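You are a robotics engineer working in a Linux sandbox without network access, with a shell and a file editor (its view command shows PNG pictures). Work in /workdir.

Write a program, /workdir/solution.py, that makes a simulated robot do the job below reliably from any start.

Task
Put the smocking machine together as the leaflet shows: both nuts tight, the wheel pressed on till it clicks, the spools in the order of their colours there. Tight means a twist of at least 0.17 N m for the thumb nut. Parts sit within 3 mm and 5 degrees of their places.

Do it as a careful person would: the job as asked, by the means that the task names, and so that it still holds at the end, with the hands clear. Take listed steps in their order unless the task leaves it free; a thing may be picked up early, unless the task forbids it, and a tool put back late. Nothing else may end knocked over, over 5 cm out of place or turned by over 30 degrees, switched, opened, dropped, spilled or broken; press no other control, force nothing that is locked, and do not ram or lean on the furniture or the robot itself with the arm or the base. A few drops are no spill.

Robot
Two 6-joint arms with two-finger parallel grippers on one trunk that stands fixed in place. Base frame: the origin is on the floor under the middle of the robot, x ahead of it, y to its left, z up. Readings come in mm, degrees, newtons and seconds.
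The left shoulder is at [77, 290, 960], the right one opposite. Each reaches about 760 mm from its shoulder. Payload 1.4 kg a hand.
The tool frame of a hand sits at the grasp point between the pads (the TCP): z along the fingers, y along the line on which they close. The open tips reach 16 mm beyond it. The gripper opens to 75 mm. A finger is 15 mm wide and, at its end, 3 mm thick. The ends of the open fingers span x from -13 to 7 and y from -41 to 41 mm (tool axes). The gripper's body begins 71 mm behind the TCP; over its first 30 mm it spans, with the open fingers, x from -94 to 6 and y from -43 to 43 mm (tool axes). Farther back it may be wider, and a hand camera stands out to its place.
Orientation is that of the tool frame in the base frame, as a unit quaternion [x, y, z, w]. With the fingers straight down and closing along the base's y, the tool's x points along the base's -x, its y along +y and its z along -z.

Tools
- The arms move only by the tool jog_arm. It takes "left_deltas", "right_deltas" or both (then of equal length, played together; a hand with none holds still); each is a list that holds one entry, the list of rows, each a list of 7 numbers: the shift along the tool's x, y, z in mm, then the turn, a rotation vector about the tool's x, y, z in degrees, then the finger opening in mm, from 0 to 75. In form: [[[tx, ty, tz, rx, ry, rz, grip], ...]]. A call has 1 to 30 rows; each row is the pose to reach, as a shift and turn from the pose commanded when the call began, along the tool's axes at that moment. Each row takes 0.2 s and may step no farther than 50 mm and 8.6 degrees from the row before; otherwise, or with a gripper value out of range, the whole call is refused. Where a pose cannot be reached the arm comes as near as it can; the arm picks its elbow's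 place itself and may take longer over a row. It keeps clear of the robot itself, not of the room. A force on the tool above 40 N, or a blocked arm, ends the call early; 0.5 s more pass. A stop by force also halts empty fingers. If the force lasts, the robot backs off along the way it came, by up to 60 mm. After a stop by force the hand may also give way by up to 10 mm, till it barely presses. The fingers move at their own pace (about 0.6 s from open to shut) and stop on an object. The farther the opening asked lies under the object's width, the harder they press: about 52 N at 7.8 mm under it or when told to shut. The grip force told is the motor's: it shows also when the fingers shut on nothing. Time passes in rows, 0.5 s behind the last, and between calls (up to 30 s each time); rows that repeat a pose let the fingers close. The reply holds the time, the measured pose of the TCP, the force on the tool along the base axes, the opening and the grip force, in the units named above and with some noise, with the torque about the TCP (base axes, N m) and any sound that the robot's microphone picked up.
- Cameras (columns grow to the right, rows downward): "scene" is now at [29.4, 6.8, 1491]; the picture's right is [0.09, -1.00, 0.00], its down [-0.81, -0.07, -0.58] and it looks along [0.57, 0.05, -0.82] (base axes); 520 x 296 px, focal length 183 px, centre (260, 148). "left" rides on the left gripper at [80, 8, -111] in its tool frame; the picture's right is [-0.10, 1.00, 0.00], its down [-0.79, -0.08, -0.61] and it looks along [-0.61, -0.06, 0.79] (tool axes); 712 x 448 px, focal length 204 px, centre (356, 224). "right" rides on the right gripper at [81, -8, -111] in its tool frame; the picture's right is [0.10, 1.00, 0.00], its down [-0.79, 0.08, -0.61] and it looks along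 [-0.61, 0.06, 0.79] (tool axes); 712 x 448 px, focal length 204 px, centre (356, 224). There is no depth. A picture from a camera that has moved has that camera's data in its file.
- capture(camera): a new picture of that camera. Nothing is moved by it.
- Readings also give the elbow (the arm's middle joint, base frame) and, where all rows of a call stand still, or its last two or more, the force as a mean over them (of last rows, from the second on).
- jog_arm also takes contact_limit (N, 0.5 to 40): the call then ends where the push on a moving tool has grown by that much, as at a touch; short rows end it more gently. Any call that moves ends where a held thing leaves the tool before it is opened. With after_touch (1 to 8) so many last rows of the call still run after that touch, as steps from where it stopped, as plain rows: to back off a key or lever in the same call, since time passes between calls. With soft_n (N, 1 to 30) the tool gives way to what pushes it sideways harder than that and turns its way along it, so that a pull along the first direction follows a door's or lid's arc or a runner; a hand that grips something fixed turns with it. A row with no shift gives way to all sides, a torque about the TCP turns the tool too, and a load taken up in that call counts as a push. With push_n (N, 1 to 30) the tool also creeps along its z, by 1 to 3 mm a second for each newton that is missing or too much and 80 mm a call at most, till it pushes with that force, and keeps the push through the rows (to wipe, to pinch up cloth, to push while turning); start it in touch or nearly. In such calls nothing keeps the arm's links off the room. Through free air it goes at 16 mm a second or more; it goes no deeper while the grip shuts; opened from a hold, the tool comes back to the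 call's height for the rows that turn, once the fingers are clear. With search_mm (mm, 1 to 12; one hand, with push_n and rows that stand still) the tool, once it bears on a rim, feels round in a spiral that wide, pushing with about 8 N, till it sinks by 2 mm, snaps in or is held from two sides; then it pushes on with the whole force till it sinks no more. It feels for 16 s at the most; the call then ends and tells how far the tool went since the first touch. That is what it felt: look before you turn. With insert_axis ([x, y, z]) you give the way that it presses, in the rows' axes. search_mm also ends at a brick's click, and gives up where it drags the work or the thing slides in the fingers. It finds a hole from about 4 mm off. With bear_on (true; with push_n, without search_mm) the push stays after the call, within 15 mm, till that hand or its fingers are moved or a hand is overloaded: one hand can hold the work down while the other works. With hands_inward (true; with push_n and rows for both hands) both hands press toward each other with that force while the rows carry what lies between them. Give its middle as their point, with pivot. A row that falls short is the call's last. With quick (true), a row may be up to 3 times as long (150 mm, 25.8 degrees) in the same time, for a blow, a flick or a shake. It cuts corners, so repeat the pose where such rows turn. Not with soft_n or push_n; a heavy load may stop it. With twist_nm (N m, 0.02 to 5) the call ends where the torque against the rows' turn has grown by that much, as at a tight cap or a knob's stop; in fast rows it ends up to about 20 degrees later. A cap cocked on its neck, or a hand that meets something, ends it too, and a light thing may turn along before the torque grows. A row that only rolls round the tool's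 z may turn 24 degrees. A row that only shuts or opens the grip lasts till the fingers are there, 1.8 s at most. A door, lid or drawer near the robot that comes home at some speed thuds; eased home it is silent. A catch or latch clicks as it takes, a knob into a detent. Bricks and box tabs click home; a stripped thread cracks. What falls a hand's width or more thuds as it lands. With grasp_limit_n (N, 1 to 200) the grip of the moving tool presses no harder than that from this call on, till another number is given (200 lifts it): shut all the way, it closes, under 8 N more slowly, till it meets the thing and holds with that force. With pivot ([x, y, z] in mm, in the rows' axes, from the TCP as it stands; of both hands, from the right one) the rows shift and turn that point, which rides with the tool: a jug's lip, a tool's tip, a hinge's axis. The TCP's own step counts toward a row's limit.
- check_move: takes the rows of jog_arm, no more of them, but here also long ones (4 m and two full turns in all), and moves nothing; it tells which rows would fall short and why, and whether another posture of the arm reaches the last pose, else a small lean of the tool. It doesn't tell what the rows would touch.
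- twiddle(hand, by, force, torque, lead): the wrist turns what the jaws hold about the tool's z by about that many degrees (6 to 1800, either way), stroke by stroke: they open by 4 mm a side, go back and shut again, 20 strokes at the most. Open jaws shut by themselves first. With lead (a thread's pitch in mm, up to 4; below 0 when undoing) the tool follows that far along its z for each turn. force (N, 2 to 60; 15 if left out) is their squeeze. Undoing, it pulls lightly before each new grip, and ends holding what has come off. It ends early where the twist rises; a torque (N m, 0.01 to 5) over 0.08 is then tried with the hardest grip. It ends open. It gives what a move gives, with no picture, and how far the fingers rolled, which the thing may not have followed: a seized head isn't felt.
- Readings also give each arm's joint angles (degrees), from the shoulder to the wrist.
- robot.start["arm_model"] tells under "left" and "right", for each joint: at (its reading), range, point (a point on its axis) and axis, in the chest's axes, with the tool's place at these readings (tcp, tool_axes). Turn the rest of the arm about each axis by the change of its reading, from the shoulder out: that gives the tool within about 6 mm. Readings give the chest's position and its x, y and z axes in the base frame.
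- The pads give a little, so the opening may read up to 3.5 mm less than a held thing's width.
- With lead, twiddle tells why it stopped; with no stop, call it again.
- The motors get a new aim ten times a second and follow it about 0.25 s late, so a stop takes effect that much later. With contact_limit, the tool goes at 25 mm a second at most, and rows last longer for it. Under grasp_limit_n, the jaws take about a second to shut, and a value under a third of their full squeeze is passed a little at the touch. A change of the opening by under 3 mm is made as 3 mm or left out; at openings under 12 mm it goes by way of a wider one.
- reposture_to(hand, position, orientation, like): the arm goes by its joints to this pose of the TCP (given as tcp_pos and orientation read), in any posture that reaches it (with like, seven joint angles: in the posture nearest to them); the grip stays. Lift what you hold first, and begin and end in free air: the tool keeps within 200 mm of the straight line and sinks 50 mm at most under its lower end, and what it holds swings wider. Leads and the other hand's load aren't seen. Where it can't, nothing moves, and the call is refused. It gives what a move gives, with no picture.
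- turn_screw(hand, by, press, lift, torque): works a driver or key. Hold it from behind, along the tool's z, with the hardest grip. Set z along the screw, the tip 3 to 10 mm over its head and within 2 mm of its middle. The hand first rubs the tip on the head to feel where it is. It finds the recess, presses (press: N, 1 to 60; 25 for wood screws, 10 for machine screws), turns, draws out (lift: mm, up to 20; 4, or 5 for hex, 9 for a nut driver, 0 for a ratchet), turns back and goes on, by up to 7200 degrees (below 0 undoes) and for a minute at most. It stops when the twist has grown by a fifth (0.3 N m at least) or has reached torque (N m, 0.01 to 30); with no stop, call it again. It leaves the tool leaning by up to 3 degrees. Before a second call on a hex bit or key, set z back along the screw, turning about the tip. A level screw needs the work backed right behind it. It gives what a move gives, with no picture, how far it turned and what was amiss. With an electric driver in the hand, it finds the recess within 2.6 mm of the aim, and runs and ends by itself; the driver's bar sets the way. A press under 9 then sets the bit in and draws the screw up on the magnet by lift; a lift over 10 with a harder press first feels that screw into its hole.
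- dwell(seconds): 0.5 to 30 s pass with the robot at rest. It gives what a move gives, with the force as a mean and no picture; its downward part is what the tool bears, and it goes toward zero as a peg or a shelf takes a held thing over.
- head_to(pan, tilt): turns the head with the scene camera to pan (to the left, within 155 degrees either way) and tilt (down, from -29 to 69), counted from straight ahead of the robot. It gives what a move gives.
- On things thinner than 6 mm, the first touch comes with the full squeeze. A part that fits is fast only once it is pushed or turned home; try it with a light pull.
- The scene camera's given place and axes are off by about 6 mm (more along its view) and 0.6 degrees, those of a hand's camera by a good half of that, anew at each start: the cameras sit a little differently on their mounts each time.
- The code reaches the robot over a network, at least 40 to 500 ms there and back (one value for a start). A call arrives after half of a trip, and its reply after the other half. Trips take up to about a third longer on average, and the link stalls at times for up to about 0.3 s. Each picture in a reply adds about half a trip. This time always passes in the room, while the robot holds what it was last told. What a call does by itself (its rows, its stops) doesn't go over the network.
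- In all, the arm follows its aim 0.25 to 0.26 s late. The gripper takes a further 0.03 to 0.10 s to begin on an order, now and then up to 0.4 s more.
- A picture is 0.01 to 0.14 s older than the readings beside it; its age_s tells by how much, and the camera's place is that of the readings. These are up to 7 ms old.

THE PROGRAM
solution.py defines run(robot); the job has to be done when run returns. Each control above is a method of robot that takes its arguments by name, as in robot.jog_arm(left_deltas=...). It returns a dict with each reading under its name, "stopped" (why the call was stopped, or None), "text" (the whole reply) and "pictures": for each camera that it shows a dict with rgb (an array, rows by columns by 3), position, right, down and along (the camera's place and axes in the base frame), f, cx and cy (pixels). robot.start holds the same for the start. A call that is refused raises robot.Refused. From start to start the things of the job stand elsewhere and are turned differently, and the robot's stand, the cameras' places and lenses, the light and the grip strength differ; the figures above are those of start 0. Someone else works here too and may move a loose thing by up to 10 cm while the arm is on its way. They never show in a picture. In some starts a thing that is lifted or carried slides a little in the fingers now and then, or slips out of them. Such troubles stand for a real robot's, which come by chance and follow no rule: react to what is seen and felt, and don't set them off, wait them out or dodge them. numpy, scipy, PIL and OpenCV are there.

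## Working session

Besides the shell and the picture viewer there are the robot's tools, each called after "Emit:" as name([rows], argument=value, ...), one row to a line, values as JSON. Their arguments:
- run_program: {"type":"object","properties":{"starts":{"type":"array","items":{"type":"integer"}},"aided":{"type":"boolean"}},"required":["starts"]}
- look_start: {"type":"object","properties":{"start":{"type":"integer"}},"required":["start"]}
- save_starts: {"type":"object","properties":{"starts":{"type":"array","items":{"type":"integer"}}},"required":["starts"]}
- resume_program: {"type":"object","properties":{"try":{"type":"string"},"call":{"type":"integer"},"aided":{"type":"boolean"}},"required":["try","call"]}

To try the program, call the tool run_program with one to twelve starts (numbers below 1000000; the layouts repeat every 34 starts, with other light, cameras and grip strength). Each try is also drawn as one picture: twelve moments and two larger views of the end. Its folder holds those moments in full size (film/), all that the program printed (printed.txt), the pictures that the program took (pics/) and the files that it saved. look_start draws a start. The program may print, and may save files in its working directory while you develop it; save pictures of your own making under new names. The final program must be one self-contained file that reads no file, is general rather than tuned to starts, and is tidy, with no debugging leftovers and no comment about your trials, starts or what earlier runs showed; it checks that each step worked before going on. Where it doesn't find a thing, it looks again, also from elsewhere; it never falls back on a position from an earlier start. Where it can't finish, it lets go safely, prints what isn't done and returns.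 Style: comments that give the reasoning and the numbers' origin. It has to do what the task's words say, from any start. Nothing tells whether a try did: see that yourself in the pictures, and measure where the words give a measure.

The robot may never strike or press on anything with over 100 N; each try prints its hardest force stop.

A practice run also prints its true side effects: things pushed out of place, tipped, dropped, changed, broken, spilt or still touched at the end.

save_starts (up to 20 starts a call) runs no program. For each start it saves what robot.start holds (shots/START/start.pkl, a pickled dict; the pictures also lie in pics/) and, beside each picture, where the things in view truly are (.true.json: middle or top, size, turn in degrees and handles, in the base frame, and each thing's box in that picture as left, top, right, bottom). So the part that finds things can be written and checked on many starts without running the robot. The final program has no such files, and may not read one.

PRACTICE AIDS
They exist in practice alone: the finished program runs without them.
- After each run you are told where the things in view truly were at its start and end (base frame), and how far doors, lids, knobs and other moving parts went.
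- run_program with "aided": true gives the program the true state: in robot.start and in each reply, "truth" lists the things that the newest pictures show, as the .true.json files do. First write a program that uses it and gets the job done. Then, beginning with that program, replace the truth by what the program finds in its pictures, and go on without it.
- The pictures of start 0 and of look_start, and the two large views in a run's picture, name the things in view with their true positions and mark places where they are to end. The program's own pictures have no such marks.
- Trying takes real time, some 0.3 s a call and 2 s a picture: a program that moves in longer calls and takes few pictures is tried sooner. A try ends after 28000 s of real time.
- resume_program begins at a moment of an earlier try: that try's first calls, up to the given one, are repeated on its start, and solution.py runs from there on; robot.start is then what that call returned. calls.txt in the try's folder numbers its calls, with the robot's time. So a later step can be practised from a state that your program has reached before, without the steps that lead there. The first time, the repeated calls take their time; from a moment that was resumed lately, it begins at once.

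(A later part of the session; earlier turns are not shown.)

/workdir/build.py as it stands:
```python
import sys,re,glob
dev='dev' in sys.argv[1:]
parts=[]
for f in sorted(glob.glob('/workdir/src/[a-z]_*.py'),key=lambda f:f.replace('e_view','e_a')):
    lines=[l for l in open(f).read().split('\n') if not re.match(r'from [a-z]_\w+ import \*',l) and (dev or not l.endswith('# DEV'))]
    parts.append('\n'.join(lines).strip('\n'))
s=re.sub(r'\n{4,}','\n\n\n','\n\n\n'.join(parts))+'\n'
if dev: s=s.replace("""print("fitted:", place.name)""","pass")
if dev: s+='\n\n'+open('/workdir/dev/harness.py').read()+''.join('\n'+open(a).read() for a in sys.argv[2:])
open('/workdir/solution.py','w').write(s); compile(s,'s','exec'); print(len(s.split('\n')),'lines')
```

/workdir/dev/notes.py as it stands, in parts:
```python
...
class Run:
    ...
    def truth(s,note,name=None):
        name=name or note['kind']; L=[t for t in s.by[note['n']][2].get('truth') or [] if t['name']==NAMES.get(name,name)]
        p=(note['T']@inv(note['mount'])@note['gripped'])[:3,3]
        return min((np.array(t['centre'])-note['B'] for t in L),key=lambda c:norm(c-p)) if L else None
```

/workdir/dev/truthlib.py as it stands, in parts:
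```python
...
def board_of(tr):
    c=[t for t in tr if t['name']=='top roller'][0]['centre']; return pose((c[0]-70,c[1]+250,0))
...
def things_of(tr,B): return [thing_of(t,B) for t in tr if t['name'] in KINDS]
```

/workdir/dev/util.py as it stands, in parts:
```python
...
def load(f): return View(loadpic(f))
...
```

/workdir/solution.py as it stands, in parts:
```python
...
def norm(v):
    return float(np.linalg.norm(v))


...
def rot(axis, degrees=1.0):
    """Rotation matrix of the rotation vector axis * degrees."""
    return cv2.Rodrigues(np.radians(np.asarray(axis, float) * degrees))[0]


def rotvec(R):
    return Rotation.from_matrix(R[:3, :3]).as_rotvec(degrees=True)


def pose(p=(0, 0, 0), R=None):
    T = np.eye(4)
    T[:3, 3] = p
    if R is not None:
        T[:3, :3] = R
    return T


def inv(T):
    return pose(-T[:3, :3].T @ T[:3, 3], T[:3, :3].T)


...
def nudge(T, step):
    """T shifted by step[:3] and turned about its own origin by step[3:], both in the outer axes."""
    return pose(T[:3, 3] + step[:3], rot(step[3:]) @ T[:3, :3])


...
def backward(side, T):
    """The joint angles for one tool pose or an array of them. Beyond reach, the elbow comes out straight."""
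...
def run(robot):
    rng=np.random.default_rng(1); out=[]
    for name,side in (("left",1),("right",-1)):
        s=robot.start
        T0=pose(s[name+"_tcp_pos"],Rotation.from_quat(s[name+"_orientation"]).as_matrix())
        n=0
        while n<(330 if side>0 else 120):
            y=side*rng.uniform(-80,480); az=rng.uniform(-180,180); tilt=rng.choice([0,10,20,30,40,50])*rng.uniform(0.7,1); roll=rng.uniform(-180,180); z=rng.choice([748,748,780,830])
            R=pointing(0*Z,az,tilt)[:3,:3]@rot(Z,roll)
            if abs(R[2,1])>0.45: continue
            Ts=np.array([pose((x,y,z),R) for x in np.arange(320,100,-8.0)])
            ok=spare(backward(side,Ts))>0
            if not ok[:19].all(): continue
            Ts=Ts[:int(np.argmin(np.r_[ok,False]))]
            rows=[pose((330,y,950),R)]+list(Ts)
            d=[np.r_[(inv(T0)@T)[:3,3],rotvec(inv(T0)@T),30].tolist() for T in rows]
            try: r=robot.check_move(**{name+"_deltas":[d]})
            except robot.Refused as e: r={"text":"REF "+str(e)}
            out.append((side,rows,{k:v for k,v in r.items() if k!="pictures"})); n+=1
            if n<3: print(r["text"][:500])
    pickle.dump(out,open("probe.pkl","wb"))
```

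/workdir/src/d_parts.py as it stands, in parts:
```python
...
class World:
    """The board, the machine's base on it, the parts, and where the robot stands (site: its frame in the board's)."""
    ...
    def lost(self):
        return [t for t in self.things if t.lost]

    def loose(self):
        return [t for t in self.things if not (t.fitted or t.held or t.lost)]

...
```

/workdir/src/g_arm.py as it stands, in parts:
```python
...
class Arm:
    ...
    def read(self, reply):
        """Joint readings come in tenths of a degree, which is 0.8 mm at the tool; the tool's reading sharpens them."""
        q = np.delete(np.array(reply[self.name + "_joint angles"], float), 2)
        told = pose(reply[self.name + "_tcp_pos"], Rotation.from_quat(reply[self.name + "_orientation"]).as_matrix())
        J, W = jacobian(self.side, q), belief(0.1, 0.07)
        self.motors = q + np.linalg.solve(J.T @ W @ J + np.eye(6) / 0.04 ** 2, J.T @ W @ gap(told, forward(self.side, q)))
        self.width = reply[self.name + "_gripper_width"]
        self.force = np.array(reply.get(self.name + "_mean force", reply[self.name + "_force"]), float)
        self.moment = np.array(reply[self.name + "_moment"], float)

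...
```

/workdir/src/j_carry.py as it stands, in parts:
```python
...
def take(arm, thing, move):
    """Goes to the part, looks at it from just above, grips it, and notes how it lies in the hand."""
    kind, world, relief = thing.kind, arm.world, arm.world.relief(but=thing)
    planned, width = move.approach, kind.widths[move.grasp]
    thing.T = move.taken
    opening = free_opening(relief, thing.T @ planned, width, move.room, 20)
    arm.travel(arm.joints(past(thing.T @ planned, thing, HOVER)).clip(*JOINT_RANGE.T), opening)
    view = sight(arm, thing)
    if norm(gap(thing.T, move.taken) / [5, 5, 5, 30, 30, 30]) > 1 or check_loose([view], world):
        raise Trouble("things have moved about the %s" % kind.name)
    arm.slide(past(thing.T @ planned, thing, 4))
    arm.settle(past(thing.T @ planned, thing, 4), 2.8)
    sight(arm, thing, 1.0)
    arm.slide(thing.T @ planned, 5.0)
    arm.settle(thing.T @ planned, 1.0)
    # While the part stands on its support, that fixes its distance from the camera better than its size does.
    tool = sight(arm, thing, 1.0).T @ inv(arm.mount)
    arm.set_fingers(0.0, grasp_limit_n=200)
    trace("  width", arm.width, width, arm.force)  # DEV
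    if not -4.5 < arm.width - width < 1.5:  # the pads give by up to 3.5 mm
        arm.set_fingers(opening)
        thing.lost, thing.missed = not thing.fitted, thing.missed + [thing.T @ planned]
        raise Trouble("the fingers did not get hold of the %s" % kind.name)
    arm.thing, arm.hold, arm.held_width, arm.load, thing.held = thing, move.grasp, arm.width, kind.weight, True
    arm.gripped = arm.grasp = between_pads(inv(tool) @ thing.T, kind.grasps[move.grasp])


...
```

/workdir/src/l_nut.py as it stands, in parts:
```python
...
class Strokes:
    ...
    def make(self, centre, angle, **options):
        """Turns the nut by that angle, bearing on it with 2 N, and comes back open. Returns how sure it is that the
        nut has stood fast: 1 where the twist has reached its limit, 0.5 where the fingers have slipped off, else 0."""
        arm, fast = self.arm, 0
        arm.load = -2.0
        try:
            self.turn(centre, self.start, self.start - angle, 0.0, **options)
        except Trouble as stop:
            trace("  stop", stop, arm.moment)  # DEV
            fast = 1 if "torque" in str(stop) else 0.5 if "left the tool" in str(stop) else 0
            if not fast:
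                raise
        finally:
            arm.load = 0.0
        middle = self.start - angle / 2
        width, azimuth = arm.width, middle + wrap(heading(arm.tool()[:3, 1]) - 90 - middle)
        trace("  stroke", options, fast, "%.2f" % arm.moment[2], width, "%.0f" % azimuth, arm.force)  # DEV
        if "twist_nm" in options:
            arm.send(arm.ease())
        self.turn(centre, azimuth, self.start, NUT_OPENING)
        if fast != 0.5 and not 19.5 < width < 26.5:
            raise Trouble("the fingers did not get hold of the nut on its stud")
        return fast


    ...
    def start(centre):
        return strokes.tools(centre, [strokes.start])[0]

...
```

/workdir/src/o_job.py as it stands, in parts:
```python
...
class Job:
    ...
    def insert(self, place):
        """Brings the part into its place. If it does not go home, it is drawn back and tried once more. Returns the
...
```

```bash
cd /workdir && export OMP_NUM_THREADS=1 && cat > dev/mock.py <<'E'
"""smoke test: ideal robot, faked vision with random failures. usage: mock.py layout seed fail_rate"""
import sys,pickle,traceback,os,importlib.util,time
import numpy as np
lay,seed,rate=int(sys.argv[1]),int(sys.argv[2]),float(sys.argv[3])
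spec=importlib.util.spec_from_file_location('S','/tmp/sol_final.py'); S=importlib.util.module_from_spec(spec); spec.loader.exec_module(S)
sys.path.insert(0,'/workdir/dev'); import truthlib as TL
from scipy.spatial.transform import Rotation
rng=np.random.default_rng(seed); tr=TL.truth(lay); B=TL.board_of(tr)
KIND={k.name:k for k in S.PARTS}
class Robot:
    class Refused(Exception): pass
    def __init__(s):
        s.start=pickle.load(open(f'/workdir/shots/{lay}/start.pkl','rb')); s.n=0; s.next=24.6
        s.T={a:S.pose(s.start[a+'_tcp_pos'],Rotation.from_quat(s.start[a+'_orientation']).as_matrix()) for a in('left','right')}; s.w=dict(left=75,right=75); s.o=dict(s.w)
    def reply(s,**k):
        s.n+=1; r=dict(stopped=None,text='',pictures={})
        for a,side in(('left',1),('right',-1)):
            T=s.T[a]; r.update({a+'_joint angles':np.insert(S.backward(side,T),2,0),a+'_tcp_pos':T[:3,3],a+'_orientation':Rotation.from_matrix(T[:3,:3]).as_quat(),a+'_gripper_width':s.w[a],a+'_force':[0,0,0],a+'_moment':[0,0,0]})
        return {**r,**k}
    def jog_arm(s,**k):
        for a in s.T:
            rows=k.get(a+'_deltas')
            if rows:
                R=np.array(rows[0]); assert 1<=len(R)<=30 and np.isfinite(R).all(),len(R)
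                d=np.diff(np.vstack([np.zeros(7),R]),axis=0); P=[np.eye(3)]+[S.rot(r[3:6]) for r in R]
                if np.linalg.norm(d[:,:3],axis=1).max()>50 or any(S.norm(S.rotvec(p.T@q))>8.6 for p,q in zip(P,P[1:])): print('  REFUSED',[f.name for f in traceback.extract_stack()[-7:-1]]); raise s.Refused('step')
                s.T[a]=s.T[a]@S.pose(R[-1,:3],S.rot(R[-1,3:6])); o=R[-1,6]; assert 0<=o<=75
                if o>0: s.w[a]=o
                elif s.o[a]>0: s.w[a]=s.next-1 if rng.random()>rate else 0; s.next=24.6
                if o==0 and s.w[a]>3 and rng.random()<rate/20 and 'grasp_limit_n' not in k: s.w[a]=0; return s.reply(stopped='left the tool')
                s.o[a]=o
        if 'twist_nm' in k and rng.random()<.6: return s.reply(stopped='torque')
        if 'left_deltas' in k and 'right_deltas' in k and rng.random()<.2: return s.reply(heard='click')
        return s.reply(stopped='force' if rng.random()<rate/10 else None)
    def capture(s,camera): return s.reply(pictures={camera:s.start['pictures'][camera]})
robot=Robot()
def fit_thing(views,shape,start,prior,info,others=(),spreads=()):
    bad=rng.random()<rate; off=rng.random()<rate*2
    return S.Fit(S.nudge(start,rng.normal(0,2.5 if off else .2,6)*[1,1,1,.3,.3,.3]),info,100 if bad else 420,500)
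S.fit_thing=fit_thing
S.locate_camera=lambda v,t,prior,info,o=():S.Fit(prior,info,450,500)
S.fit_camera=lambda s,start,prior,info,o=(),sp=():S.Fit(start,info,450,500)
S.follow_base=lambda *a: rng.random()>rate/4
S.Arm.find_mount=lambda s:True
def find_world(r):
    w=S.World(S.inv(B)); w.scenery=[(S.LEAFLET,S.pose((250,0,740)))]; return w
S.find_world=find_world
cols=[np.array(c,float) for c in([.8,.2,.4],[.8,.7,-.2],[-.3,.4,-.1],[-.4,-.2,.6],[.9,.9,.7])]
S.drawn_colours=lambda v,T:np.array(cols)
def place_lost(views,w):
    L=TL.things_of(tr,B)
    for t in w.lost():
        free=[x for x in L if x.kind.name==t.kind.name and all(S.norm(x.T[:3,3]-y.T[:3,3])>5 for y in w.loose())]
        if free: t.T,t.lost,t.leaning=free[0].T,False,False
    for t,c in zip([t for t in w.things if t.kind is S.SPOOL],cols): t.colour=c
S.place_lost=place_lost; S.thread_colour=lambda v,w,t:t.colour
take=S.take
def take2(arm,thing,move): robot.next=thing.kind.widths[move.grasp]; take(arm,thing,move)
S.take=take2
t=time.time(); S.run(robot); print('calls',robot.n,'%.0fs'%(time.time()-t))
E
python build.py && cp solution.py /tmp/sol_final.py && python build.py dev && cd /tmp && timeout 550 python /workdir/dev/mock.py 2 1 0.0 2>&1 | tail -30; cat /tmp/pc.txt
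```

```text
2672 lines
2793 lines
fitted: right cheek
fitted: left cheek
fitted: drive roller
fitted: right bearing block
fitted: left bearing block
fitted: top roller
fitted: right top strap
fitted: left top strap
fitted: right thumb nut
fitted: left thumb nut
fitted: hand wheel
fitted: spool 1 from the left
fitted: spool 2 from the left
fitted: spool 3 from the left
fitted: spool 4 from the left
fitted: spool 5 from the left
the machine is put together
calls 916 125s
20 10l 1l 4r 12lr 3l 6r 2r 2l 2r<r t45 95 c6>(r1) 6r<l t45 95 c6>(r1) 3r<b1.4 [ 0.28 -0.77 -0.57]>(r2) 0l 3l 1l 1l 2l top(r4) views 10/10 4/4 10/14 40s
22 3l 0l 1r 5l 2l 1r 1r 4l 0r<r t25 140 c3>(r0) 0l<l t25 140 c3>(r0) 3r<b1.3 [ 0.12 -0.7  -0.71]>(r2) 0l 0l 0l 0l 0l top(r1) views 10/10 4/4 14/14 34s
```

```bash
cd /tmp && export OMP_NUM_THREADS=1; timeout 570 python -u /workdir/dev/mock.py 9 2 0.04 2>&1 | cut -c1-150 | tail -70
```

```text
fitted: right cheek
fitted: left cheek
drive roller: the drive roller is not where it was
drive roller: the machine's base is not to be seen
fitted: drive roller
right bearing block: the bearing block is not where it was
a view is left out: force
right bearing block: the bearing block has slid too far in the fingers
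fitted: right bearing block
left bearing block: the bearing block is not where it was
left bearing block: the bearing block is not where it was
left bearing block: the bearing block has slid too far in the fingers
left bearing block: the bearing block has slid too far in the fingers
fitted: left bearing block
top roller: force
fitted: top roller
fitted: right top strap
left top strap: things have moved about the top strap
left top strap: left the tool
left top strap: things have moved about the top strap
left top strap: force
left top strap: the machine's base is not to be seen
fitted: left top strap
right thumb nut: things have moved about the thumb nut
right thumb nut: the thumb nut is not where it was
right thumb nut: force
fitted: right thumb nut
left thumb nut: things have moved about the thumb nut
left thumb nut: the fingers did not get hold of the nut on its stud
fitted: left thumb nut
hand wheel: the hand wheel is not where it was
fitted: hand wheel
fitted: spool 1 from the left
fitted: spool 2 from the left
spool 3 from the left: force
fitted: spool 3 from the left
spool 4 from the left: things have moved about the spool
spool 4 from the left: the machine's base is not to be seen
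fitted: spool 4 from the left
spool 5 from the left: the spool is not where it was
fitted: spool 5 from the left
the machine is put together
calls 1198 236s
```

```bash
cd /workdir && python build.py dev
```

```text
2793 lines
```

Emit:
run_program(starts=[214,221,230,222,217,236,216,225,219,207,205,206], aided=true)

```text
start 214: the program ran to its end; ended at 1059 s after 385 calls; force stops 0; side effects: none; picture: runs/033_start214/film.png
truly, at the start (base frame, mm): slotted cheek middle [460.0, 235.0, 793.0], turned -90.0 degrees; bearing block middle [441.0, 360.0, 751.0], turned -80.0 degrees; top strap middle [191.0, -7.0, 744.0], turned -10.0 degrees; slotted cheek middle [460.0, 165.0, 793.0], turned -90.0 degrees; bearing block middle [386.0, 208.0, 756.0], turned 76.0 degrees; top strap middle [371.0, -210.0, 753.0], turned 169.0 degrees; drive roller middle [410.0, -310.0, 767.0], turned 180.0 degrees; top roller middle [480.0, -300.0, 767.0], turned 180.0 degrees; gathering spool middle [404.0, 118.0, 764.0], turned -129.0 degrees; gathering spool middle [375.0, 377.0, 755.0], turned 92.0 degrees; gathering spool middle [285.0, -108.0, 764.0], turned -7.0 degrees; gathering spool middle [270.0, 345.0, 764.0], turned -2.0 degrees; gathering spool middle [324.0, 431.0, 755.0], turned -43.0 degrees; thumb nut middle [318.0, -253.0, 756.0], turned 5.0 degrees; thumb nut middle [234.0, -115.0, 756.0], turned 36.0 degrees; hand wheel middle [286.0, -370.0, 773.0], turned 180.0 degrees
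truly, at the end (base frame, mm): slotted cheek middle [435.0, 35.0, 795.0], turned -90.0 degrees; top strap middle [191.0, -7.0, 744.0], turned -10.0 degrees; slotted cheek middle [435.0, -135.0, 795.0], turned -91.0 degrees; bearing block middle [435.0, -136.0, 800.0], turned 89.0 degrees; top strap middle [435.0, -136.0, 824.0], turned 90.0 degrees; drive roller middle [435.0, -60.0, 787.0], turned 180.0 degrees; top roller middle [435.0, -51.0, 813.0], turned 3.0 degrees; gathering spool middle [404.0, 118.0, 764.0], turned -129.0 degrees; gathering spool middle [375.0, 377.0, 755.0], turned 92.0 degrees; gathering spool middle [285.0, -108.0, 764.0], turned -7.0 degrees; gathering spool middle [270.0, 345.0, 764.0], turned -2.0 degrees; gathering spool middle [324.0, 431.0, 755.0], turned -43.0 degrees; thumb nut middle [318.0, -253.0, 756.0], turned 5.0 degrees; thumb nut middle [234.0, -115.0, 756.0], turned 36.0 degrees; hand wheel middle [286.0, -370.0, 773.0], turned 180.0 degrees; smocking machine base middle [410.0, -50.0, 768.0], turned -90.0 degrees
left top strap: the top strap is not where it was
left top strap: the top strap is not where it was
left top strap: the top strap is not where it was
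left top strap: the top strap is not where it was
left top strap: the top strap is not where it was
left top strap: the top strap is not where it was
giving up: the top strap is not where it was
not done: left top strap, right thumb nut, left thumb nut, hand wheel, spool 1 from the left, spool 2 from the left, spool 3 from the left, spool 4 from the left, spool 5 from the left
clock 1059 calls 385 real 2012 cpu 339

start 221: the program ran to its end; ended at 2120 s after 799 calls; force stops 0; side effects: none; picture: runs/033_start221/film.png
truly, at the start (base frame, mm): slotted cheek middle [460.0, 335.0, 793.0], turned -90.0 degrees; bearing block middle [318.0, 442.0, 756.0], turned -176.0 degrees; top strap middle [527.0, 403.0, 753.0], turned 56.0 degrees; slotted cheek middle [460.0, 265.0, 793.0], turned -90.0 degrees; bearing block middle [326.0, 342.0, 756.0], turned 100.0 degrees; top strap middle [361.0, 248.0, 753.0], turned -135.0 degrees; drive roller middle [410.0, -210.0, 767.0], turned 180.0 degrees; top roller middle [480.0, -200.0, 767.0], turned 180.0 degrees; gathering spool middle [445.0, 214.0, 764.0], turned 23.0 degrees; gathering spool middle [453.0, 421.0, 764.0], turned 100.0 degrees; gathering spool middle [390.0, 194.0, 764.0], turned 175.0 degrees; gathering spool middle [392.0, 507.0, 755.0], turned -110.0 degrees; gathering spool middle [253.0, 416.0, 764.0], turned 167.0 degrees; thumb nut middle [337.0, -151.0, 756.0], turned -50.0 degrees; thumb nut middle [197.0, 154.0, 747.0], turned -53.0 degrees; hand wheel middle [286.0, -270.0, 773.0], turned 180.0 degrees
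truly, at the end (base frame, mm): slotted cheek middle [435.0, 135.0, 795.0], turned -90.0 degrees; bearing block middle [435.0, 134.0, 800.0], turned 90.0 degrees; top strap middle [435.0, 128.0, 832.0], turned 125.0 degrees; slotted cheek middle [434.0, -35.0, 795.0], turned -90.0 degrees; bearing block middle [434.0, -36.0, 800.0], turned 90.0 degrees; top strap middle [434.0, -35.0, 824.0], turned -90.0 degrees; drive roller middle [434.0, 41.0, 787.0], turned 179.0 degrees; top roller middle [435.0, 49.0, 813.0], turned 0.0 degrees; gathering spool middle [363.0, 130.0, 780.0], turned -128.0 degrees; gathering spool middle [362.0, 90.0, 780.0], turned 110.0 degrees; gathering spool middle [363.0, 51.0, 780.0], turned 55.0 degrees; gathering spool middle [363.0, 11.0, 780.0], turned 60.0 degrees; gathering spool middle [362.0, -29.0, 780.0], turned 65.0 degrees; thumb nut middle [451.0, -35.0, 836.0], turned -50.0 degrees; thumb nut middle [197.0, 154.0, 747.0], turned -53.0 degrees; hand wheel middle [434.0, -59.0, 787.0], turned 180.0 degrees
left thumb nut: the thumb nut is not where it was
left thumb nut: the thumb nut is not where it was
left thumb nut: the thumb nut is not where it was
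left thumb nut: the thumb nut is not where it was
left thumb nut: the thumb nut is not where it was
SKIP
spool 1 from the left: the spool is not where it was
spool 1 from the left: the spool is not where it was
the machine is put together
clock 2120 calls 799 real 3599 cpu 401

start 230: the program ran to its end; ended at 1007 s after 381 calls; force stops 0; side effects: none; picture: runs/033_start230/film.png
truly, at the start (base frame, mm): slotted cheek middle [460.0, 285.0, 793.0], turned -90.0 degrees; bearing block middle [407.0, 413.0, 751.0], turned 153.0 degrees; top strap middle [203.0, 230.0, 747.0], turned -177.0 degrees; slotted cheek middle [460.0, 215.0, 793.0], turned -90.0 degrees; bearing block middle [409.0, 473.0, 747.0], turned -162.0 degrees; top strap middle [483.0, 131.0, 753.0], turned -108.0 degrees; drive roller middle [410.0, -260.0, 767.0], turned 180.0 degrees; top roller middle [480.0, -250.0, 767.0], turned 180.0 degrees; gathering spool middle [296.0, 156.0, 764.0], turned -36.0 degrees; gathering spool middle [262.0, 399.0, 764.0], turned -145.0 degrees; gathering spool middle [360.0, 178.0, 764.0], turned -134.0 degrees; gathering spool middle [316.0, 251.0, 764.0], turned -6.0 degrees; gathering spool middle [325.0, 385.0, 764.0], turned 27.0 degrees; thumb nut middle [276.0, -93.0, 756.0], turned 94.0 degrees; thumb nut middle [257.0, -9.0, 756.0], turned -159.0 degrees; hand wheel middle [287.0, -320.0, 773.0], turned 180.0 degrees
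truly, at the end (base frame, mm): slotted cheek middle [435.0, 85.0, 795.0], turned -90.0 degrees; bearing block middle [435.0, -85.0, 800.0], turned 90.0 degrees; top strap middle [203.0, 230.0, 747.0], turned -177.0 degrees; slotted cheek middle [435.0, -85.0, 795.0], turned -90.0 degrees; bearing block middle [434.0, 85.0, 800.0], turned -90.0 degrees; top strap middle [434.0, -85.0, 824.0], turned -90.0 degrees; drive roller middle [434.0, -11.0, 787.0], turned 180.0 degrees; top roller middle [435.0, -1.0, 813.0], turned 180.0 degrees; gathering spool middle [296.0, 156.0, 764.0], turned -36.0 degrees; gathering spool middle [262.0, 399.0, 764.0], turned -145.0 degrees; gathering spool middle [360.0, 178.0, 764.0], turned -134.0 degrees; gathering spool middle [316.0, 251.0, 764.0], turned -6.0 degrees; gathering spool middle [325.0, 385.0, 764.0], turned 27.0 degrees; thumb nut middle [276.0, -93.0, 756.0], turned 94.0 degrees; thumb nut middle [257.0, -9.0, 756.0], turned -159.0 degrees; hand wheel middle [287.0, -320.0, 773.0], turned 180.0 degrees
left top strap: the top strap is not where it was
left top strap: the top strap is not where it was
left top strap: the top strap is not where it was
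left top strap: the top strap is not where it was
left top strap: the top strap is not where it was
left top strap: the top strap is not where it was
giving up: the top strap is not where it was
not done: left top strap, right thumb nut, left thumb nut, hand wheel, spool 1 from the left, spool 2 from the left, spool 3 from the left, spool 4 from the left, spool 5 from the left
clock 1007 calls 381 real 1932 cpu 300

start 222: the program ran to its end; ended at 2266 s after 847 calls; force stops 0; side effects: none; picture: runs/033_start222/film.png
truly, at the start (base frame, mm): slotted cheek middle [510.0, 185.0, 793.0], turned -90.0 degrees; bearing block middle [501.0, 243.0, 756.0], turned -100.0 degrees; top strap middle [286.0, 30.0, 753.0], turned -139.0 degrees; slotted cheek middle [510.0, 115.0, 793.0], turned -90.0 degrees; bearing block middle [460.0, 309.0, 751.0], turned -36.0 degrees; top strap middle [430.0, 108.0, 753.0], turned -45.0 degrees; drive roller middle [460.0, -360.0, 767.0], turned 180.0 degrees; top roller middle [530.0, -350.0, 767.0], turned 180.0 degrees; gathering spool middle [347.0, 48.0, 764.0], turned 85.0 degrees; gathering spool middle [379.0, 229.0, 764.0], turned 103.0 degrees; gathering spool middle [489.0, 60.0, 764.0], turned -69.0 degrees; gathering spool middle [370.0, 182.0, 764.0], turned 115.0 degrees; gathering spool middle [412.0, 283.0, 764.0], turned 57.0 degrees; thumb nut middle [351.0, -211.0, 756.0], turned 96.0 degrees; thumb nut middle [323.0, -513.0, 752.0], turned -4.0 degrees; hand wheel middle [337.0, -420.0, 773.0], turned 180.0 degrees
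truly, at the end (base frame, mm): slotted cheek middle [487.0, -16.0, 795.0], turned -91.0 degrees; bearing block middle [486.0, -186.0, 800.0], turned -91.0 degrees; top strap middle [486.0, -186.0, 824.0], turned 89.0 degrees; slotted cheek middle [485.0, -186.0, 795.0], turned -91.0 degrees; bearing block middle [487.0, -16.0, 800.0], turned -91.0 degrees; top strap middle [487.0, -16.0, 824.0], turned -90.0 degrees; drive roller middle [486.0, -111.0, 787.0], turned 179.0 degrees; top roller middle [487.0, -100.0, 813.0], turned 180.0 degrees; gathering spool middle [415.0, -21.0, 780.0], turned 134.0 degrees; gathering spool middle [414.0, -61.0, 780.0], turned -30.0 degrees; gathering spool middle [413.0, -100.0, 780.0], turned -28.0 degrees; gathering spool middle [414.0, -140.0, 780.0], turned 164.0 degrees; gathering spool middle [413.0, -181.0, 780.0], turned -84.0 degrees; thumb nut middle [502.0, -186.0, 836.0], turned 91.0 degrees; thumb nut middle [503.0, -16.0, 836.0], turned 78.0 degrees; hand wheel middle [486.0, -211.0, 787.0], turned 179.0 degrees
right cheek: things have moved about the cheek
the machine is put together
clock 2266 calls 847 real 4678 cpu 524

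start 217: the program ran to its end; ended at 2253 s after 775 calls; force stops 0; side effects: none; picture: runs/033_start217/film.png
truly, at the start (base frame, mm): slotted cheek middle [510.0, 235.0, 793.0], turned -90.0 degrees; bearing block middle [500.0, 333.0, 756.0], turned -40.0 degrees; top strap middle [258.0, 313.0, 751.0], turned -103.0 degrees; slotted cheek middle [510.0, 165.0, 793.0], turned -90.0 degrees; bearing block middle [403.0, 361.0, 747.0], turned -94.0 degrees; top strap middle [399.0, 139.0, 753.0], turned 31.0 degrees; drive roller middle [460.0, -310.0, 767.0], turned 180.0 degrees; top roller middle [530.0, -300.0, 767.0], turned 180.0 degrees; gathering spool middle [437.0, 87.0, 764.0], turned -164.0 degrees; gathering spool middle [399.0, 223.0, 764.0], turned 128.0 degrees; gathering spool middle [503.0, 99.0, 764.0], turned 104.0 degrees; gathering spool middle [427.0, 287.0, 764.0], turned 110.0 degrees; gathering spool middle [441.0, 346.0, 764.0], turned 42.0 degrees; thumb nut middle [417.0, -238.0, 756.0], turned 110.0 degrees; thumb nut middle [319.0, -150.0, 756.0], turned 129.0 degrees; hand wheel middle [337.0, -370.0, 773.0], turned 180.0 degrees
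truly, at the end (base frame, mm): slotted cheek middle [486.0, 34.0, 795.0], turned -91.0 degrees; bearing block middle [484.0, -134.0, 800.0], turned 90.0 degrees; top strap middle [487.0, 34.0, 824.0], turned 89.0 degrees; slotted cheek middle [484.0, -135.0, 795.0], turned -90.0 degrees; bearing block middle [486.0, 34.0, 800.0], turned -91.0 degrees; top strap middle [485.0, -135.0, 824.0], turned 90.0 degrees; drive roller middle [485.0, -60.0, 787.0], turned 178.0 degrees; top roller middle [485.0, -50.0, 813.0], turned -1.0 degrees; gathering spool middle [414.0, 31.0, 780.0], turned -142.0 degrees; gathering spool middle [414.0, -10.0, 780.0], turned -9.0 degrees; gathering spool middle [413.0, -49.0, 780.0], turned -4.0 degrees; gathering spool middle [413.0, -90.0, 780.0], turned 38.0 degrees; gathering spool middle [413.0, -129.0, 780.0], turned 71.0 degrees; thumb nut middle [501.0, -135.0, 836.0], turned 78.0 degrees; thumb nut middle [503.0, 34.0, 836.0], turned 131.0 degrees; hand wheel middle [484.0, -161.0, 787.0], turned 179.0 degrees
left top strap: things have moved about the top strap
the machine is put together
clock 2253 calls 775 real 4465 cpu 360

start 236: the program ran to its end; ended at 2535 s after 888 calls; force stops 0; side effects: none; picture: runs/033_start236/film.png
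truly, at the start (base frame, mm): slotted cheek middle [610.0, 285.0, 793.0], turned -90.0 degrees; bearing block middle [616.0, 339.0, 756.0], turned 53.0 degrees; top strap middle [382.0, 415.0, 750.0], turned 154.0 degrees; slotted cheek middle [610.0, 215.0, 793.0], turned -90.0 degrees; bearing block middle [475.0, 373.0, 756.0], turned 138.0 degrees; top strap middle [572.0, 146.0, 753.0], turned -69.0 degrees; drive roller middle [560.0, -260.0, 767.0], turned 180.0 degrees; top roller middle [630.0, -250.0, 767.0], turned 180.0 degrees; gathering spool middle [443.0, 208.0, 764.0], turned -40.0 degrees; gathering spool middle [464.0, 480.0, 755.0], turned 39.0 degrees; gathering spool middle [460.0, 139.0, 764.0], turned -180.0 degrees; gathering spool middle [586.0, 418.0, 755.0], turned 176.0 degrees; gathering spool middle [552.0, 295.0, 764.0], turned -39.0 degrees; thumb nut middle [514.0, -208.0, 756.0], turned -29.0 degrees; thumb nut middle [497.0, -374.0, 756.0], turned -81.0 degrees; hand wheel middle [436.0, -320.0, 773.0], turned 180.0 degrees
truly, at the end (base frame, mm): slotted cheek middle [587.0, 85.0, 795.0], turned -90.0 degrees; bearing block middle [585.0, -85.0, 800.0], turned 90.0 degrees; top strap middle [587.0, 85.0, 824.0], turned 90.0 degrees; slotted cheek middle [585.0, -85.0, 795.0], turned -90.0 degrees; bearing block middle [587.0, 85.0, 800.0], turned 90.0 degrees; top strap middle [585.0, -85.0, 824.0], turned -91.0 degrees; drive roller middle [586.0, -9.0, 787.0], turned -1.0 degrees; top roller middle [586.0, 1.0, 813.0], turned -1.0 degrees; gathering spool middle [514.0, 81.0, 780.0], turned -72.0 degrees; gathering spool middle [514.0, 40.0, 780.0], turned -52.0 degrees; gathering spool middle [513.0, 1.0, 780.0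], turned 113.0 degrees; gathering spool middle [514.0, -39.0, 780.0], turned 73.0 degrees; gathering spool middle [514.0, -80.0, 780.0], turned -20.0 degrees; thumb nut middle [602.0, -85.0, 836.0], turned -53.0 degrees; thumb nut middle [604.0, 85.0, 836.0], turned -120.0 degrees; hand wheel middle [584.0, -109.0, 787.0], turned -1.0 degrees
right bearing block: the bearing block is not where it was
left top strap: the top strap does not go in
left top strap: the top strap has slid too far in the fingers
the machine is put together
clock 2535 calls 888 real 4943 cpu 438

start 216: the program ran to its end; ended at 2236 s after 854 calls; force stops 0; side effects: none; picture: runs/033_start216/film.png
truly, at the start (base frame, mm): slotted cheek middle [560.0, 235.0, 793.0], turned -90.0 degrees; bearing block middle [525.0, 390.0, 747.0], turned -2.0 degrees; top strap middle [303.0, 124.0, 747.0], turned 171.0 degrees; slotted cheek middle [560.0, 165.0, 793.0], turned -90.0 degrees; bearing block middle [563.0, 286.0, 756.0], turned -16.0 degrees; top strap middle [442.0, 132.0, 753.0], turned 88.0 degrees; drive roller middle [510.0, -310.0, 767.0], turned 180.0 degrees; top roller middle [580.0, -300.0, 767.0], turned 180.0 degrees; gathering spool middle [475.0, 91.0, 764.0], turned 132.0 degrees; gathering spool middle [491.0, 321.0, 764.0], turned 50.0 degrees; gathering spool middle [582.0, 107.0, 764.0], turned 19.0 degrees; gathering spool middle [406.0, 446.0, 755.0], turned -17.0 degrees; gathering spool middle [497.0, 274.0, 764.0], turned -173.0 degrees; thumb nut middle [398.0, -180.0, 756.0], turned 28.0 degrees; thumb nut middle [638.0, -309.0, 756.0], turned 57.0 degrees; hand wheel middle [386.0, -370.0, 773.0], turned 180.0 degrees
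truly, at the end (base frame, mm): slotted cheek middle [535.0, 36.0, 795.0], turned -90.0 degrees; bearing block middle [535.0, 37.0, 800.0], turned -90.0 degrees; top strap middle [606.0, 18.0, 764.0], turned 170.0 degrees; slotted cheek middle [535.0, -134.0, 795.0], turned -90.0 degrees; top strap middle [536.0, -134.0, 824.0], turned 90.0 degrees; drive roller middle [535.0, -59.0, 787.0], turned 0.0 degrees; top roller middle [535.0, -48.0, 813.0], turned 0.0 degrees; gathering spool middle [462.0, 31.0, 780.0], turned 63.0 degrees; gathering spool middle [462.0, -9.0, 780.0], turned 101.0 degrees; gathering spool middle [462.0, -50.0, 780.0], turned 29.0 degrees; gathering spool middle [463.0, -89.0, 780.0], turned -6.0 degrees; gathering spool middle [463.0, -129.0, 780.0], turned -130.0 degrees; thumb nut middle [552.0, -134.0, 836.0], turned -10.0 degrees; thumb nut middle [682.0, -213.0, 747.0], turned -145.0 degrees; hand wheel middle [535.0, -160.0, 787.0], turned 179.0 degrees; smocking machine base middle [510.0, -49.0, 768.0], turned -90.0 degrees
left thumb nut: stopped in row 11 (right hand): the held thing left the tool; the commanded pose is now the measured one
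left thumb nut: no grasp brings the thumb nut to its place
left thumb nut: no grasp brings the thumb nut to its place
left thumb nut: no grasp brings the thumb nut to its place
left thumb nut: no grasp brings the thumb nut to its place
SKIP
spool 4 from the left: the spool is not where it was
spool 4 from the left: the spool is not where it was
the machine is put together
clock 2236 calls 854 real 3898 cpu 480

start 225: the program ran to its end; ended at 2796 s after 1078 calls; force stops 0; side effects: none; picture: runs/033_start225/film.png
truly, at the start (base frame, mm): slotted cheek middle [610.0, 135.0, 793.0], turned -90.0 degrees; bearing block middle [472.0, 200.0, 756.0], turned 50.0 degrees; top strap middle [351.0, 100.0, 747.0], turned 11.0 degrees; slotted cheek middle [610.0, 65.0, 793.0], turned -90.0 degrees; bearing block middle [401.0, 216.0, 756.0], turned 18.0 degrees; top strap middle [525.0, -12.0, 753.0], turned -6.0 degrees; drive roller middle [560.0, -410.0, 767.0], turned 180.0 degrees; top roller middle [630.0, -400.0, 767.0], turned 180.0 degrees; gathering spool middle [620.0, 14.0, 764.0], turned 96.0 degrees; gathering spool middle [553.0, 292.0, 755.0], turned 32.0 degrees; gathering spool middle [430.0, 0.0, 764.0], turned -90.0 degrees; gathering spool middle [580.0, 210.0, 764.0], turned -110.0 degrees; gathering spool middle [542.0, 341.0, 755.0], turned -122.0 degrees; thumb nut middle [506.0, -359.0, 756.0], turned -169.0 degrees; thumb nut middle [512.0, -563.0, 752.0], turned -177.0 degrees; hand wheel middle [436.0, -470.0, 773.0], turned 180.0 degrees
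truly, at the end (base frame, mm): slotted cheek middle [586.0, -66.0, 795.0], turned -90.0 degrees; bearing block middle [585.0, -237.0, 800.0], turned 89.0 degrees; top strap middle [587.0, -66.0, 824.0], turned -90.0 degrees; slotted cheek middle [585.0, -236.0, 795.0], turned -91.0 degrees; bearing block middle [586.0, -67.0, 800.0], turned 90.0 degrees; top strap middle [585.0, -236.0, 824.0], turned -91.0 degrees; drive roller middle [585.0, -160.0, 787.0], turned 179.0 degrees; top roller middle [586.0, -151.0, 813.0], turned 0.0 degrees; gathering spool middle [514.0, -70.0, 780.0], turned 94.0 degrees; gathering spool middle [514.0, -110.0, 780.0], turned 22.0 degrees; gathering spool middle [513.0, -150.0, 780.0], turned -125.0 degrees; gathering spool middle [514.0, -190.0, 780.0], turned -93.0 degrees; gathering spool middle [514.0, -231.0, 780.0], turned -35.0 degrees; thumb nut middle [601.0, -236.0, 836.0], turned 122.0 degrees; thumb nut middle [603.0, -66.0, 836.0], turned -69.0 degrees; hand wheel middle [584.0, -261.0, 787.0], turned -1.0 degrees
right bearing block: the bearing block is not where it was
left top strap: stopped in row 12 (left hand): the held thing left the tool; the commanded pose is now the measured one
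left top strap: the fingers did not get hold of the top strap
left top strap: the fingers did not get hold of the top strap
the machine is put together
clock 2796 calls 1078 real 5195 cpu 521

start 219: the program ran to its end; ended at 2066 s after 744 calls; force stops 0; side effects: none; picture: runs/033_start219/film.png
truly, at the start (base frame, mm): slotted cheek middle [560.0, 235.0, 793.0], turned -90.0 degrees; bearing block middle [540.0, 345.0, 756.0], turned 33.0 degrees; top strap middle [351.0, -56.0, 753.0], turned -28.0 degrees; slotted cheek middle [560.0, 165.0, 793.0], turned -90.0 degrees; bearing block middle [373.0, 286.0, 756.0], turned -125.0 degrees; top strap middle [430.0, 136.0, 753.0], turned 86.0 degrees; drive roller middle [510.0, -310.0, 767.0], turned 180.0 degrees; top roller middle [580.0, -300.0, 767.0], turned 180.0 degrees; gathering spool middle [532.0, 78.0, 764.0], turned 101.0 degrees; gathering spool middle [567.0, 284.0, 764.0], turned 108.0 degrees; gathering spool middle [458.0, 89.0, 764.0], turned -128.0 degrees; gathering spool middle [493.0, 365.0, 755.0], turned -123.0 degrees; gathering spool middle [453.0, 285.0, 764.0], turned 27.0 degrees; thumb nut middle [446.0, -195.0, 756.0], turned -66.0 degrees; thumb nut middle [670.0, -280.0, 747.0], turned -128.0 degrees; hand wheel middle [386.0, -370.0, 773.0], turned 180.0 degrees
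truly, at the end (base frame, mm): slotted cheek middle [535.0, 35.0, 795.0], turned -90.0 degrees; bearing block middle [535.0, 35.0, 800.0], turned 90.0 degrees; top strap middle [536.0, -135.0, 824.0], turned -90.0 degrees; slotted cheek middle [535.0, -135.0, 795.0], turned -90.0 degrees; bearing block middle [536.0, -135.0, 800.0], turned 90.0 degrees; top strap middle [535.0, 35.0, 824.0], turned 90.0 degrees; drive roller middle [535.0, -60.0, 787.0], turned 0.0 degrees; top roller middle [535.0, -50.0, 813.0], turned 0.0 degrees; gathering spool middle [462.0, 30.0, 780.0], turned -178.0 degrees; gathering spool middle [463.0, -10.0, 780.0], turned 113.0 degrees; gathering spool middle [462.0, -50.0, 780.0], turned 140.0 degrees; gathering spool middle [462.0, -90.0, 780.0], turned 118.0 degrees; gathering spool middle [464.0, -129.0, 780.0], turned -71.0 degrees; thumb nut middle [552.0, -135.0, 836.0], turned -106.0 degrees; thumb nut middle [670.0, -280.0, 747.0], turned -128.0 degrees; hand wheel middle [536.0, -161.0, 787.0], turned -180.0 degrees
right bearing block: the fingers did not get hold of the bearing block
left thumb nut: no grasp brings the thumb nut to its place
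left thumb nut: no grasp brings the thumb nut to its place
left thumb nut: no grasp brings the thumb nut to its place
left thumb nut: no grasp brings the thumb nut to its place
left thumb nut: no grasp brings the thumb nut to its place
SKIP
the machine is put together
clock 2066 calls 744 real 4040 cpu 499

start 207: the program ran to its end; ended at 1997 s after 802 calls; force stops 0; side effects: none; picture: runs/033_start207/film.png
truly, at the start (base frame, mm): slotted cheek middle [560.0, 235.0, 793.0], turned -90.0 degrees; bearing block middle [483.0, 358.0, 752.0], turned -178.0 degrees; top strap middle [342.0, -46.0, 753.0], turned 104.0 degrees; slotted cheek middle [560.0, 165.0, 793.0], turned -90.0 degrees; bearing block middle [358.0, 384.0, 747.0], turned -150.0 degrees; top strap middle [465.0, 86.0, 753.0], turned -54.0 degrees; drive roller middle [510.0, -310.0, 767.0], turned 180.0 degrees; top roller middle [580.0, -300.0, 767.0], turned 180.0 degrees; gathering spool middle [404.0, -143.0, 764.0], turned 65.0 degrees; gathering spool middle [501.0, 223.0, 764.0], turned 179.0 degrees; gathering spool middle [528.0, 101.0, 764.0], turned -129.0 degrees; gathering spool middle [436.0, 252.0, 764.0], turned -113.0 degrees; gathering spool middle [379.0, 266.0, 764.0], turned 8.0 degrees; thumb nut middle [447.0, -247.0, 756.0], turned 12.0 degrees; thumb nut middle [344.0, -176.0, 756.0], turned -150.0 degrees; hand wheel middle [386.0, -370.0, 773.0], turned 180.0 degrees
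truly, at the end (base frame, mm): slotted cheek middle [536.0, 35.0, 795.0], turned -89.0 degrees; bearing block middle [534.0, -134.0, 800.0], turned 90.0 degrees; top strap middle [534.0, -135.0, 824.0], turned 91.0 degrees; slotted cheek middle [535.0, -135.0, 795.0], turned -90.0 degrees; bearing block middle [536.0, 34.0, 800.0], turned -89.0 degrees; top strap middle [536.0, 34.0, 824.0], turned -89.0 degrees; drive roller middle [535.0, -60.0, 787.0], turned -1.0 degrees; top roller middle [536.0, -50.0, 813.0], turned 179.0 degrees; gathering spool middle [463.0, 30.0, 780.0], turned 36.0 degrees; gathering spool middle [463.0, -10.0, 780.0], turned 85.0 degrees; gathering spool middle [463.0, -50.0, 780.0], turned -68.0 degrees; gathering spool middle [463.0, -90.0, 780.0], turned -67.0 degrees; gathering spool middle [463.0, -130.0, 780.0], turned -13.0 degrees; thumb nut middle [551.0, -135.0, 836.0], turned 10.0 degrees; thumb nut middle [552.0, 35.0, 836.0], turned -154.0 degrees; hand wheel middle [534.0, -160.0, 787.0], turned 179.0 degrees
right thumb nut: the thumb nut is not where it was
left thumb nut: things have moved about the thumb nut
spool 3 from the left: the part for the spool 3 from the left is missing
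the machine is put together
clock 1997 calls 802 real 4283 cpu 328

start 205: the program ran to its end; ended at 2058 s after 796 calls; force stops 0; side effects: none; picture: runs/033_start205/film.png
truly, at the start (base frame, mm): slotted cheek middle [510.0, 285.0, 793.0], turned -90.0 degrees; bearing block middle [435.0, 275.0, 756.0], turned 103.0 degrees; top strap middle [298.0, 40.0, 753.0], turned 103.0 degrees; slotted cheek middle [510.0, 215.0, 793.0], turned -90.0 degrees; bearing block middle [330.0, 470.0, 747.0], turned 126.0 degrees; top strap middle [353.0, -104.0, 753.0], turned 147.0 degrees; drive roller middle [460.0, -260.0, 767.0], turned 180.0 degrees; top roller middle [530.0, -250.0, 767.0], turned 180.0 degrees; gathering spool middle [330.0, 200.0, 764.0], turned -90.0 degrees; gathering spool middle [400.0, 427.0, 755.0], turned 174.0 degrees; gathering spool middle [444.0, 171.0, 764.0], turned 173.0 degrees; gathering spool middle [458.0, 391.0, 764.0], turned -108.0 degrees; gathering spool middle [308.0, 292.0, 764.0], turned -147.0 degrees; thumb nut middle [347.0, -198.0, 756.0], turned 102.0 degrees; thumb nut middle [262.0, -271.0, 751.0], turned 63.0 degrees; hand wheel middle [336.0, -320.0, 773.0], turned 180.0 degrees
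truly, at the end (base frame, mm): slotted cheek middle [486.0, 85.0, 795.0], turned -91.0 degrees; bearing block middle [484.0, -86.0, 800.0], turned 90.0 degrees; top strap middle [486.0, 85.0, 824.0], turned 89.0 degrees; slotted cheek middle [484.0, -86.0, 795.0], turned -90.0 degrees; bearing block middle [486.0, 84.0, 800.0], turned 89.0 degrees; top strap middle [485.0, -86.0, 824.0], turned 90.0 degrees; drive roller middle [485.0, -11.0, 787.0], turned -1.0 degrees; top roller middle [485.0, -1.0, 813.0], turned -1.0 degrees; gathering spool middle [414.0, 80.0, 780.0], turned -100.0 degrees; gathering spool middle [413.0, 41.0, 780.0], turned -118.0 degrees; gathering spool middle [413.0, 0.0, 780.0], turned 127.0 degrees; gathering spool middle [412.0, -39.0, 780.0], turned -129.0 degrees; gathering spool middle [412.0, -79.0, 780.0], turned 127.0 degrees; thumb nut middle [501.0, -86.0, 836.0], turned 76.0 degrees; thumb nut middle [503.0, 85.0, 836.0], turned -107.0 degrees; hand wheel middle [484.0, -111.0, 787.0], turned 179.0 degrees
left thumb nut: row 4 (row 4: the arm would meet the robot's body; short by 4.0 mm and 1.0 degrees)
left thumb nut: the thumb nut has slid too far in the fingers
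left thumb nut: the thumb nut has slid too far in the fingers
left thumb nut: row 1 (row 1: the arm can't take that pose from this posture; short by 0.0 mm and 3.0 degrees)
the machine is put together
clock 2058 calls 796 real 4069 cpu 398

start 206: the program ran to its end; ended at 3193 s after 1075 calls; force stops 0; side effects: none; picture: runs/033_start206/film.png
truly, at the start (base frame, mm): slotted cheek middle [610.0, 285.0, 793.0], turned -90.0 degrees; bearing block middle [545.0, 328.0, 756.0], turned 47.0 degrees; top strap middle [376.0, 326.0, 753.0], turned -58.0 degrees; slotted cheek middle [610.0, 215.0, 793.0], turned -90.0 degrees; bearing block middle [448.0, 389.0, 756.0], turned 112.0 degrees; top strap middle [631.0, 131.0, 753.0], turned 110.0 degrees; drive roller middle [560.0, -260.0, 767.0], turned 180.0 degrees; top roller middle [630.0, -250.0, 767.0], turned 180.0 degrees; gathering spool middle [475.0, 135.0, 764.0], turned 88.0 degrees; gathering spool middle [472.0, 248.0, 764.0], turned -20.0 degrees; gathering spool middle [558.0, 129.0, 764.0], turned -116.0 degrees; gathering spool middle [533.0, 376.0, 764.0], turned 95.0 degrees; gathering spool middle [491.0, 362.0, 764.0], turned -61.0 degrees; thumb nut middle [447.0, -118.0, 756.0], turned -69.0 degrees; thumb nut middle [390.0, -392.0, 756.0], turned -175.0 degrees; hand wheel middle [437.0, -320.0, 773.0], turned 180.0 degrees
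truly, at the end (base frame, mm): slotted cheek middle [585.0, 86.0, 795.0], turned -90.0 degrees; top strap middle [585.0, 86.0, 824.0], turned -89.0 degrees; slotted cheek middle [585.0, -84.0, 795.0], turned -90.0 degrees; bearing block middle [585.0, 86.0, 800.0], turned 90.0 degrees; top strap middle [585.0, -84.0, 824.0], turned 90.0 degrees; drive roller middle [585.0, -9.0, 787.0], turned 0.0 degrees; top roller middle [584.0, 1.0, 813.0], turned 0.0 degrees; gathering spool middle [512.0, 81.0, 780.0], turned 16.0 degrees; gathering spool middle [513.0, 41.0, 780.0], turned -122.0 degrees; gathering spool middle [512.0, 0.0, 780.0], turned -71.0 degrees; gathering spool middle [513.0, -39.0, 780.0], turned 116.0 degrees; gathering spool middle [512.0, -79.0, 780.0], turned -171.0 degrees; thumb nut middle [601.0, -84.0, 836.0], turned -114.0 degrees; hand wheel middle [584.0, -109.0, 787.0], turned 0.0 degrees
left thumb nut: the left thumb nut does not sit right
left thumb nut: things have moved about the spool
left thumb nut: things have moved about the spool
left thumb nut: the thumb nut is not where it was
left thumb nut: things have moved about the thumb nut
SKIP
spool 2 from the left: things have moved about the spool
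spool 3 from the left: things have moved about the spool
spool 3 from the left: things have moved about the spool
the machine is put together
clock 3192 calls 1075 real 5383 cpu 914
```

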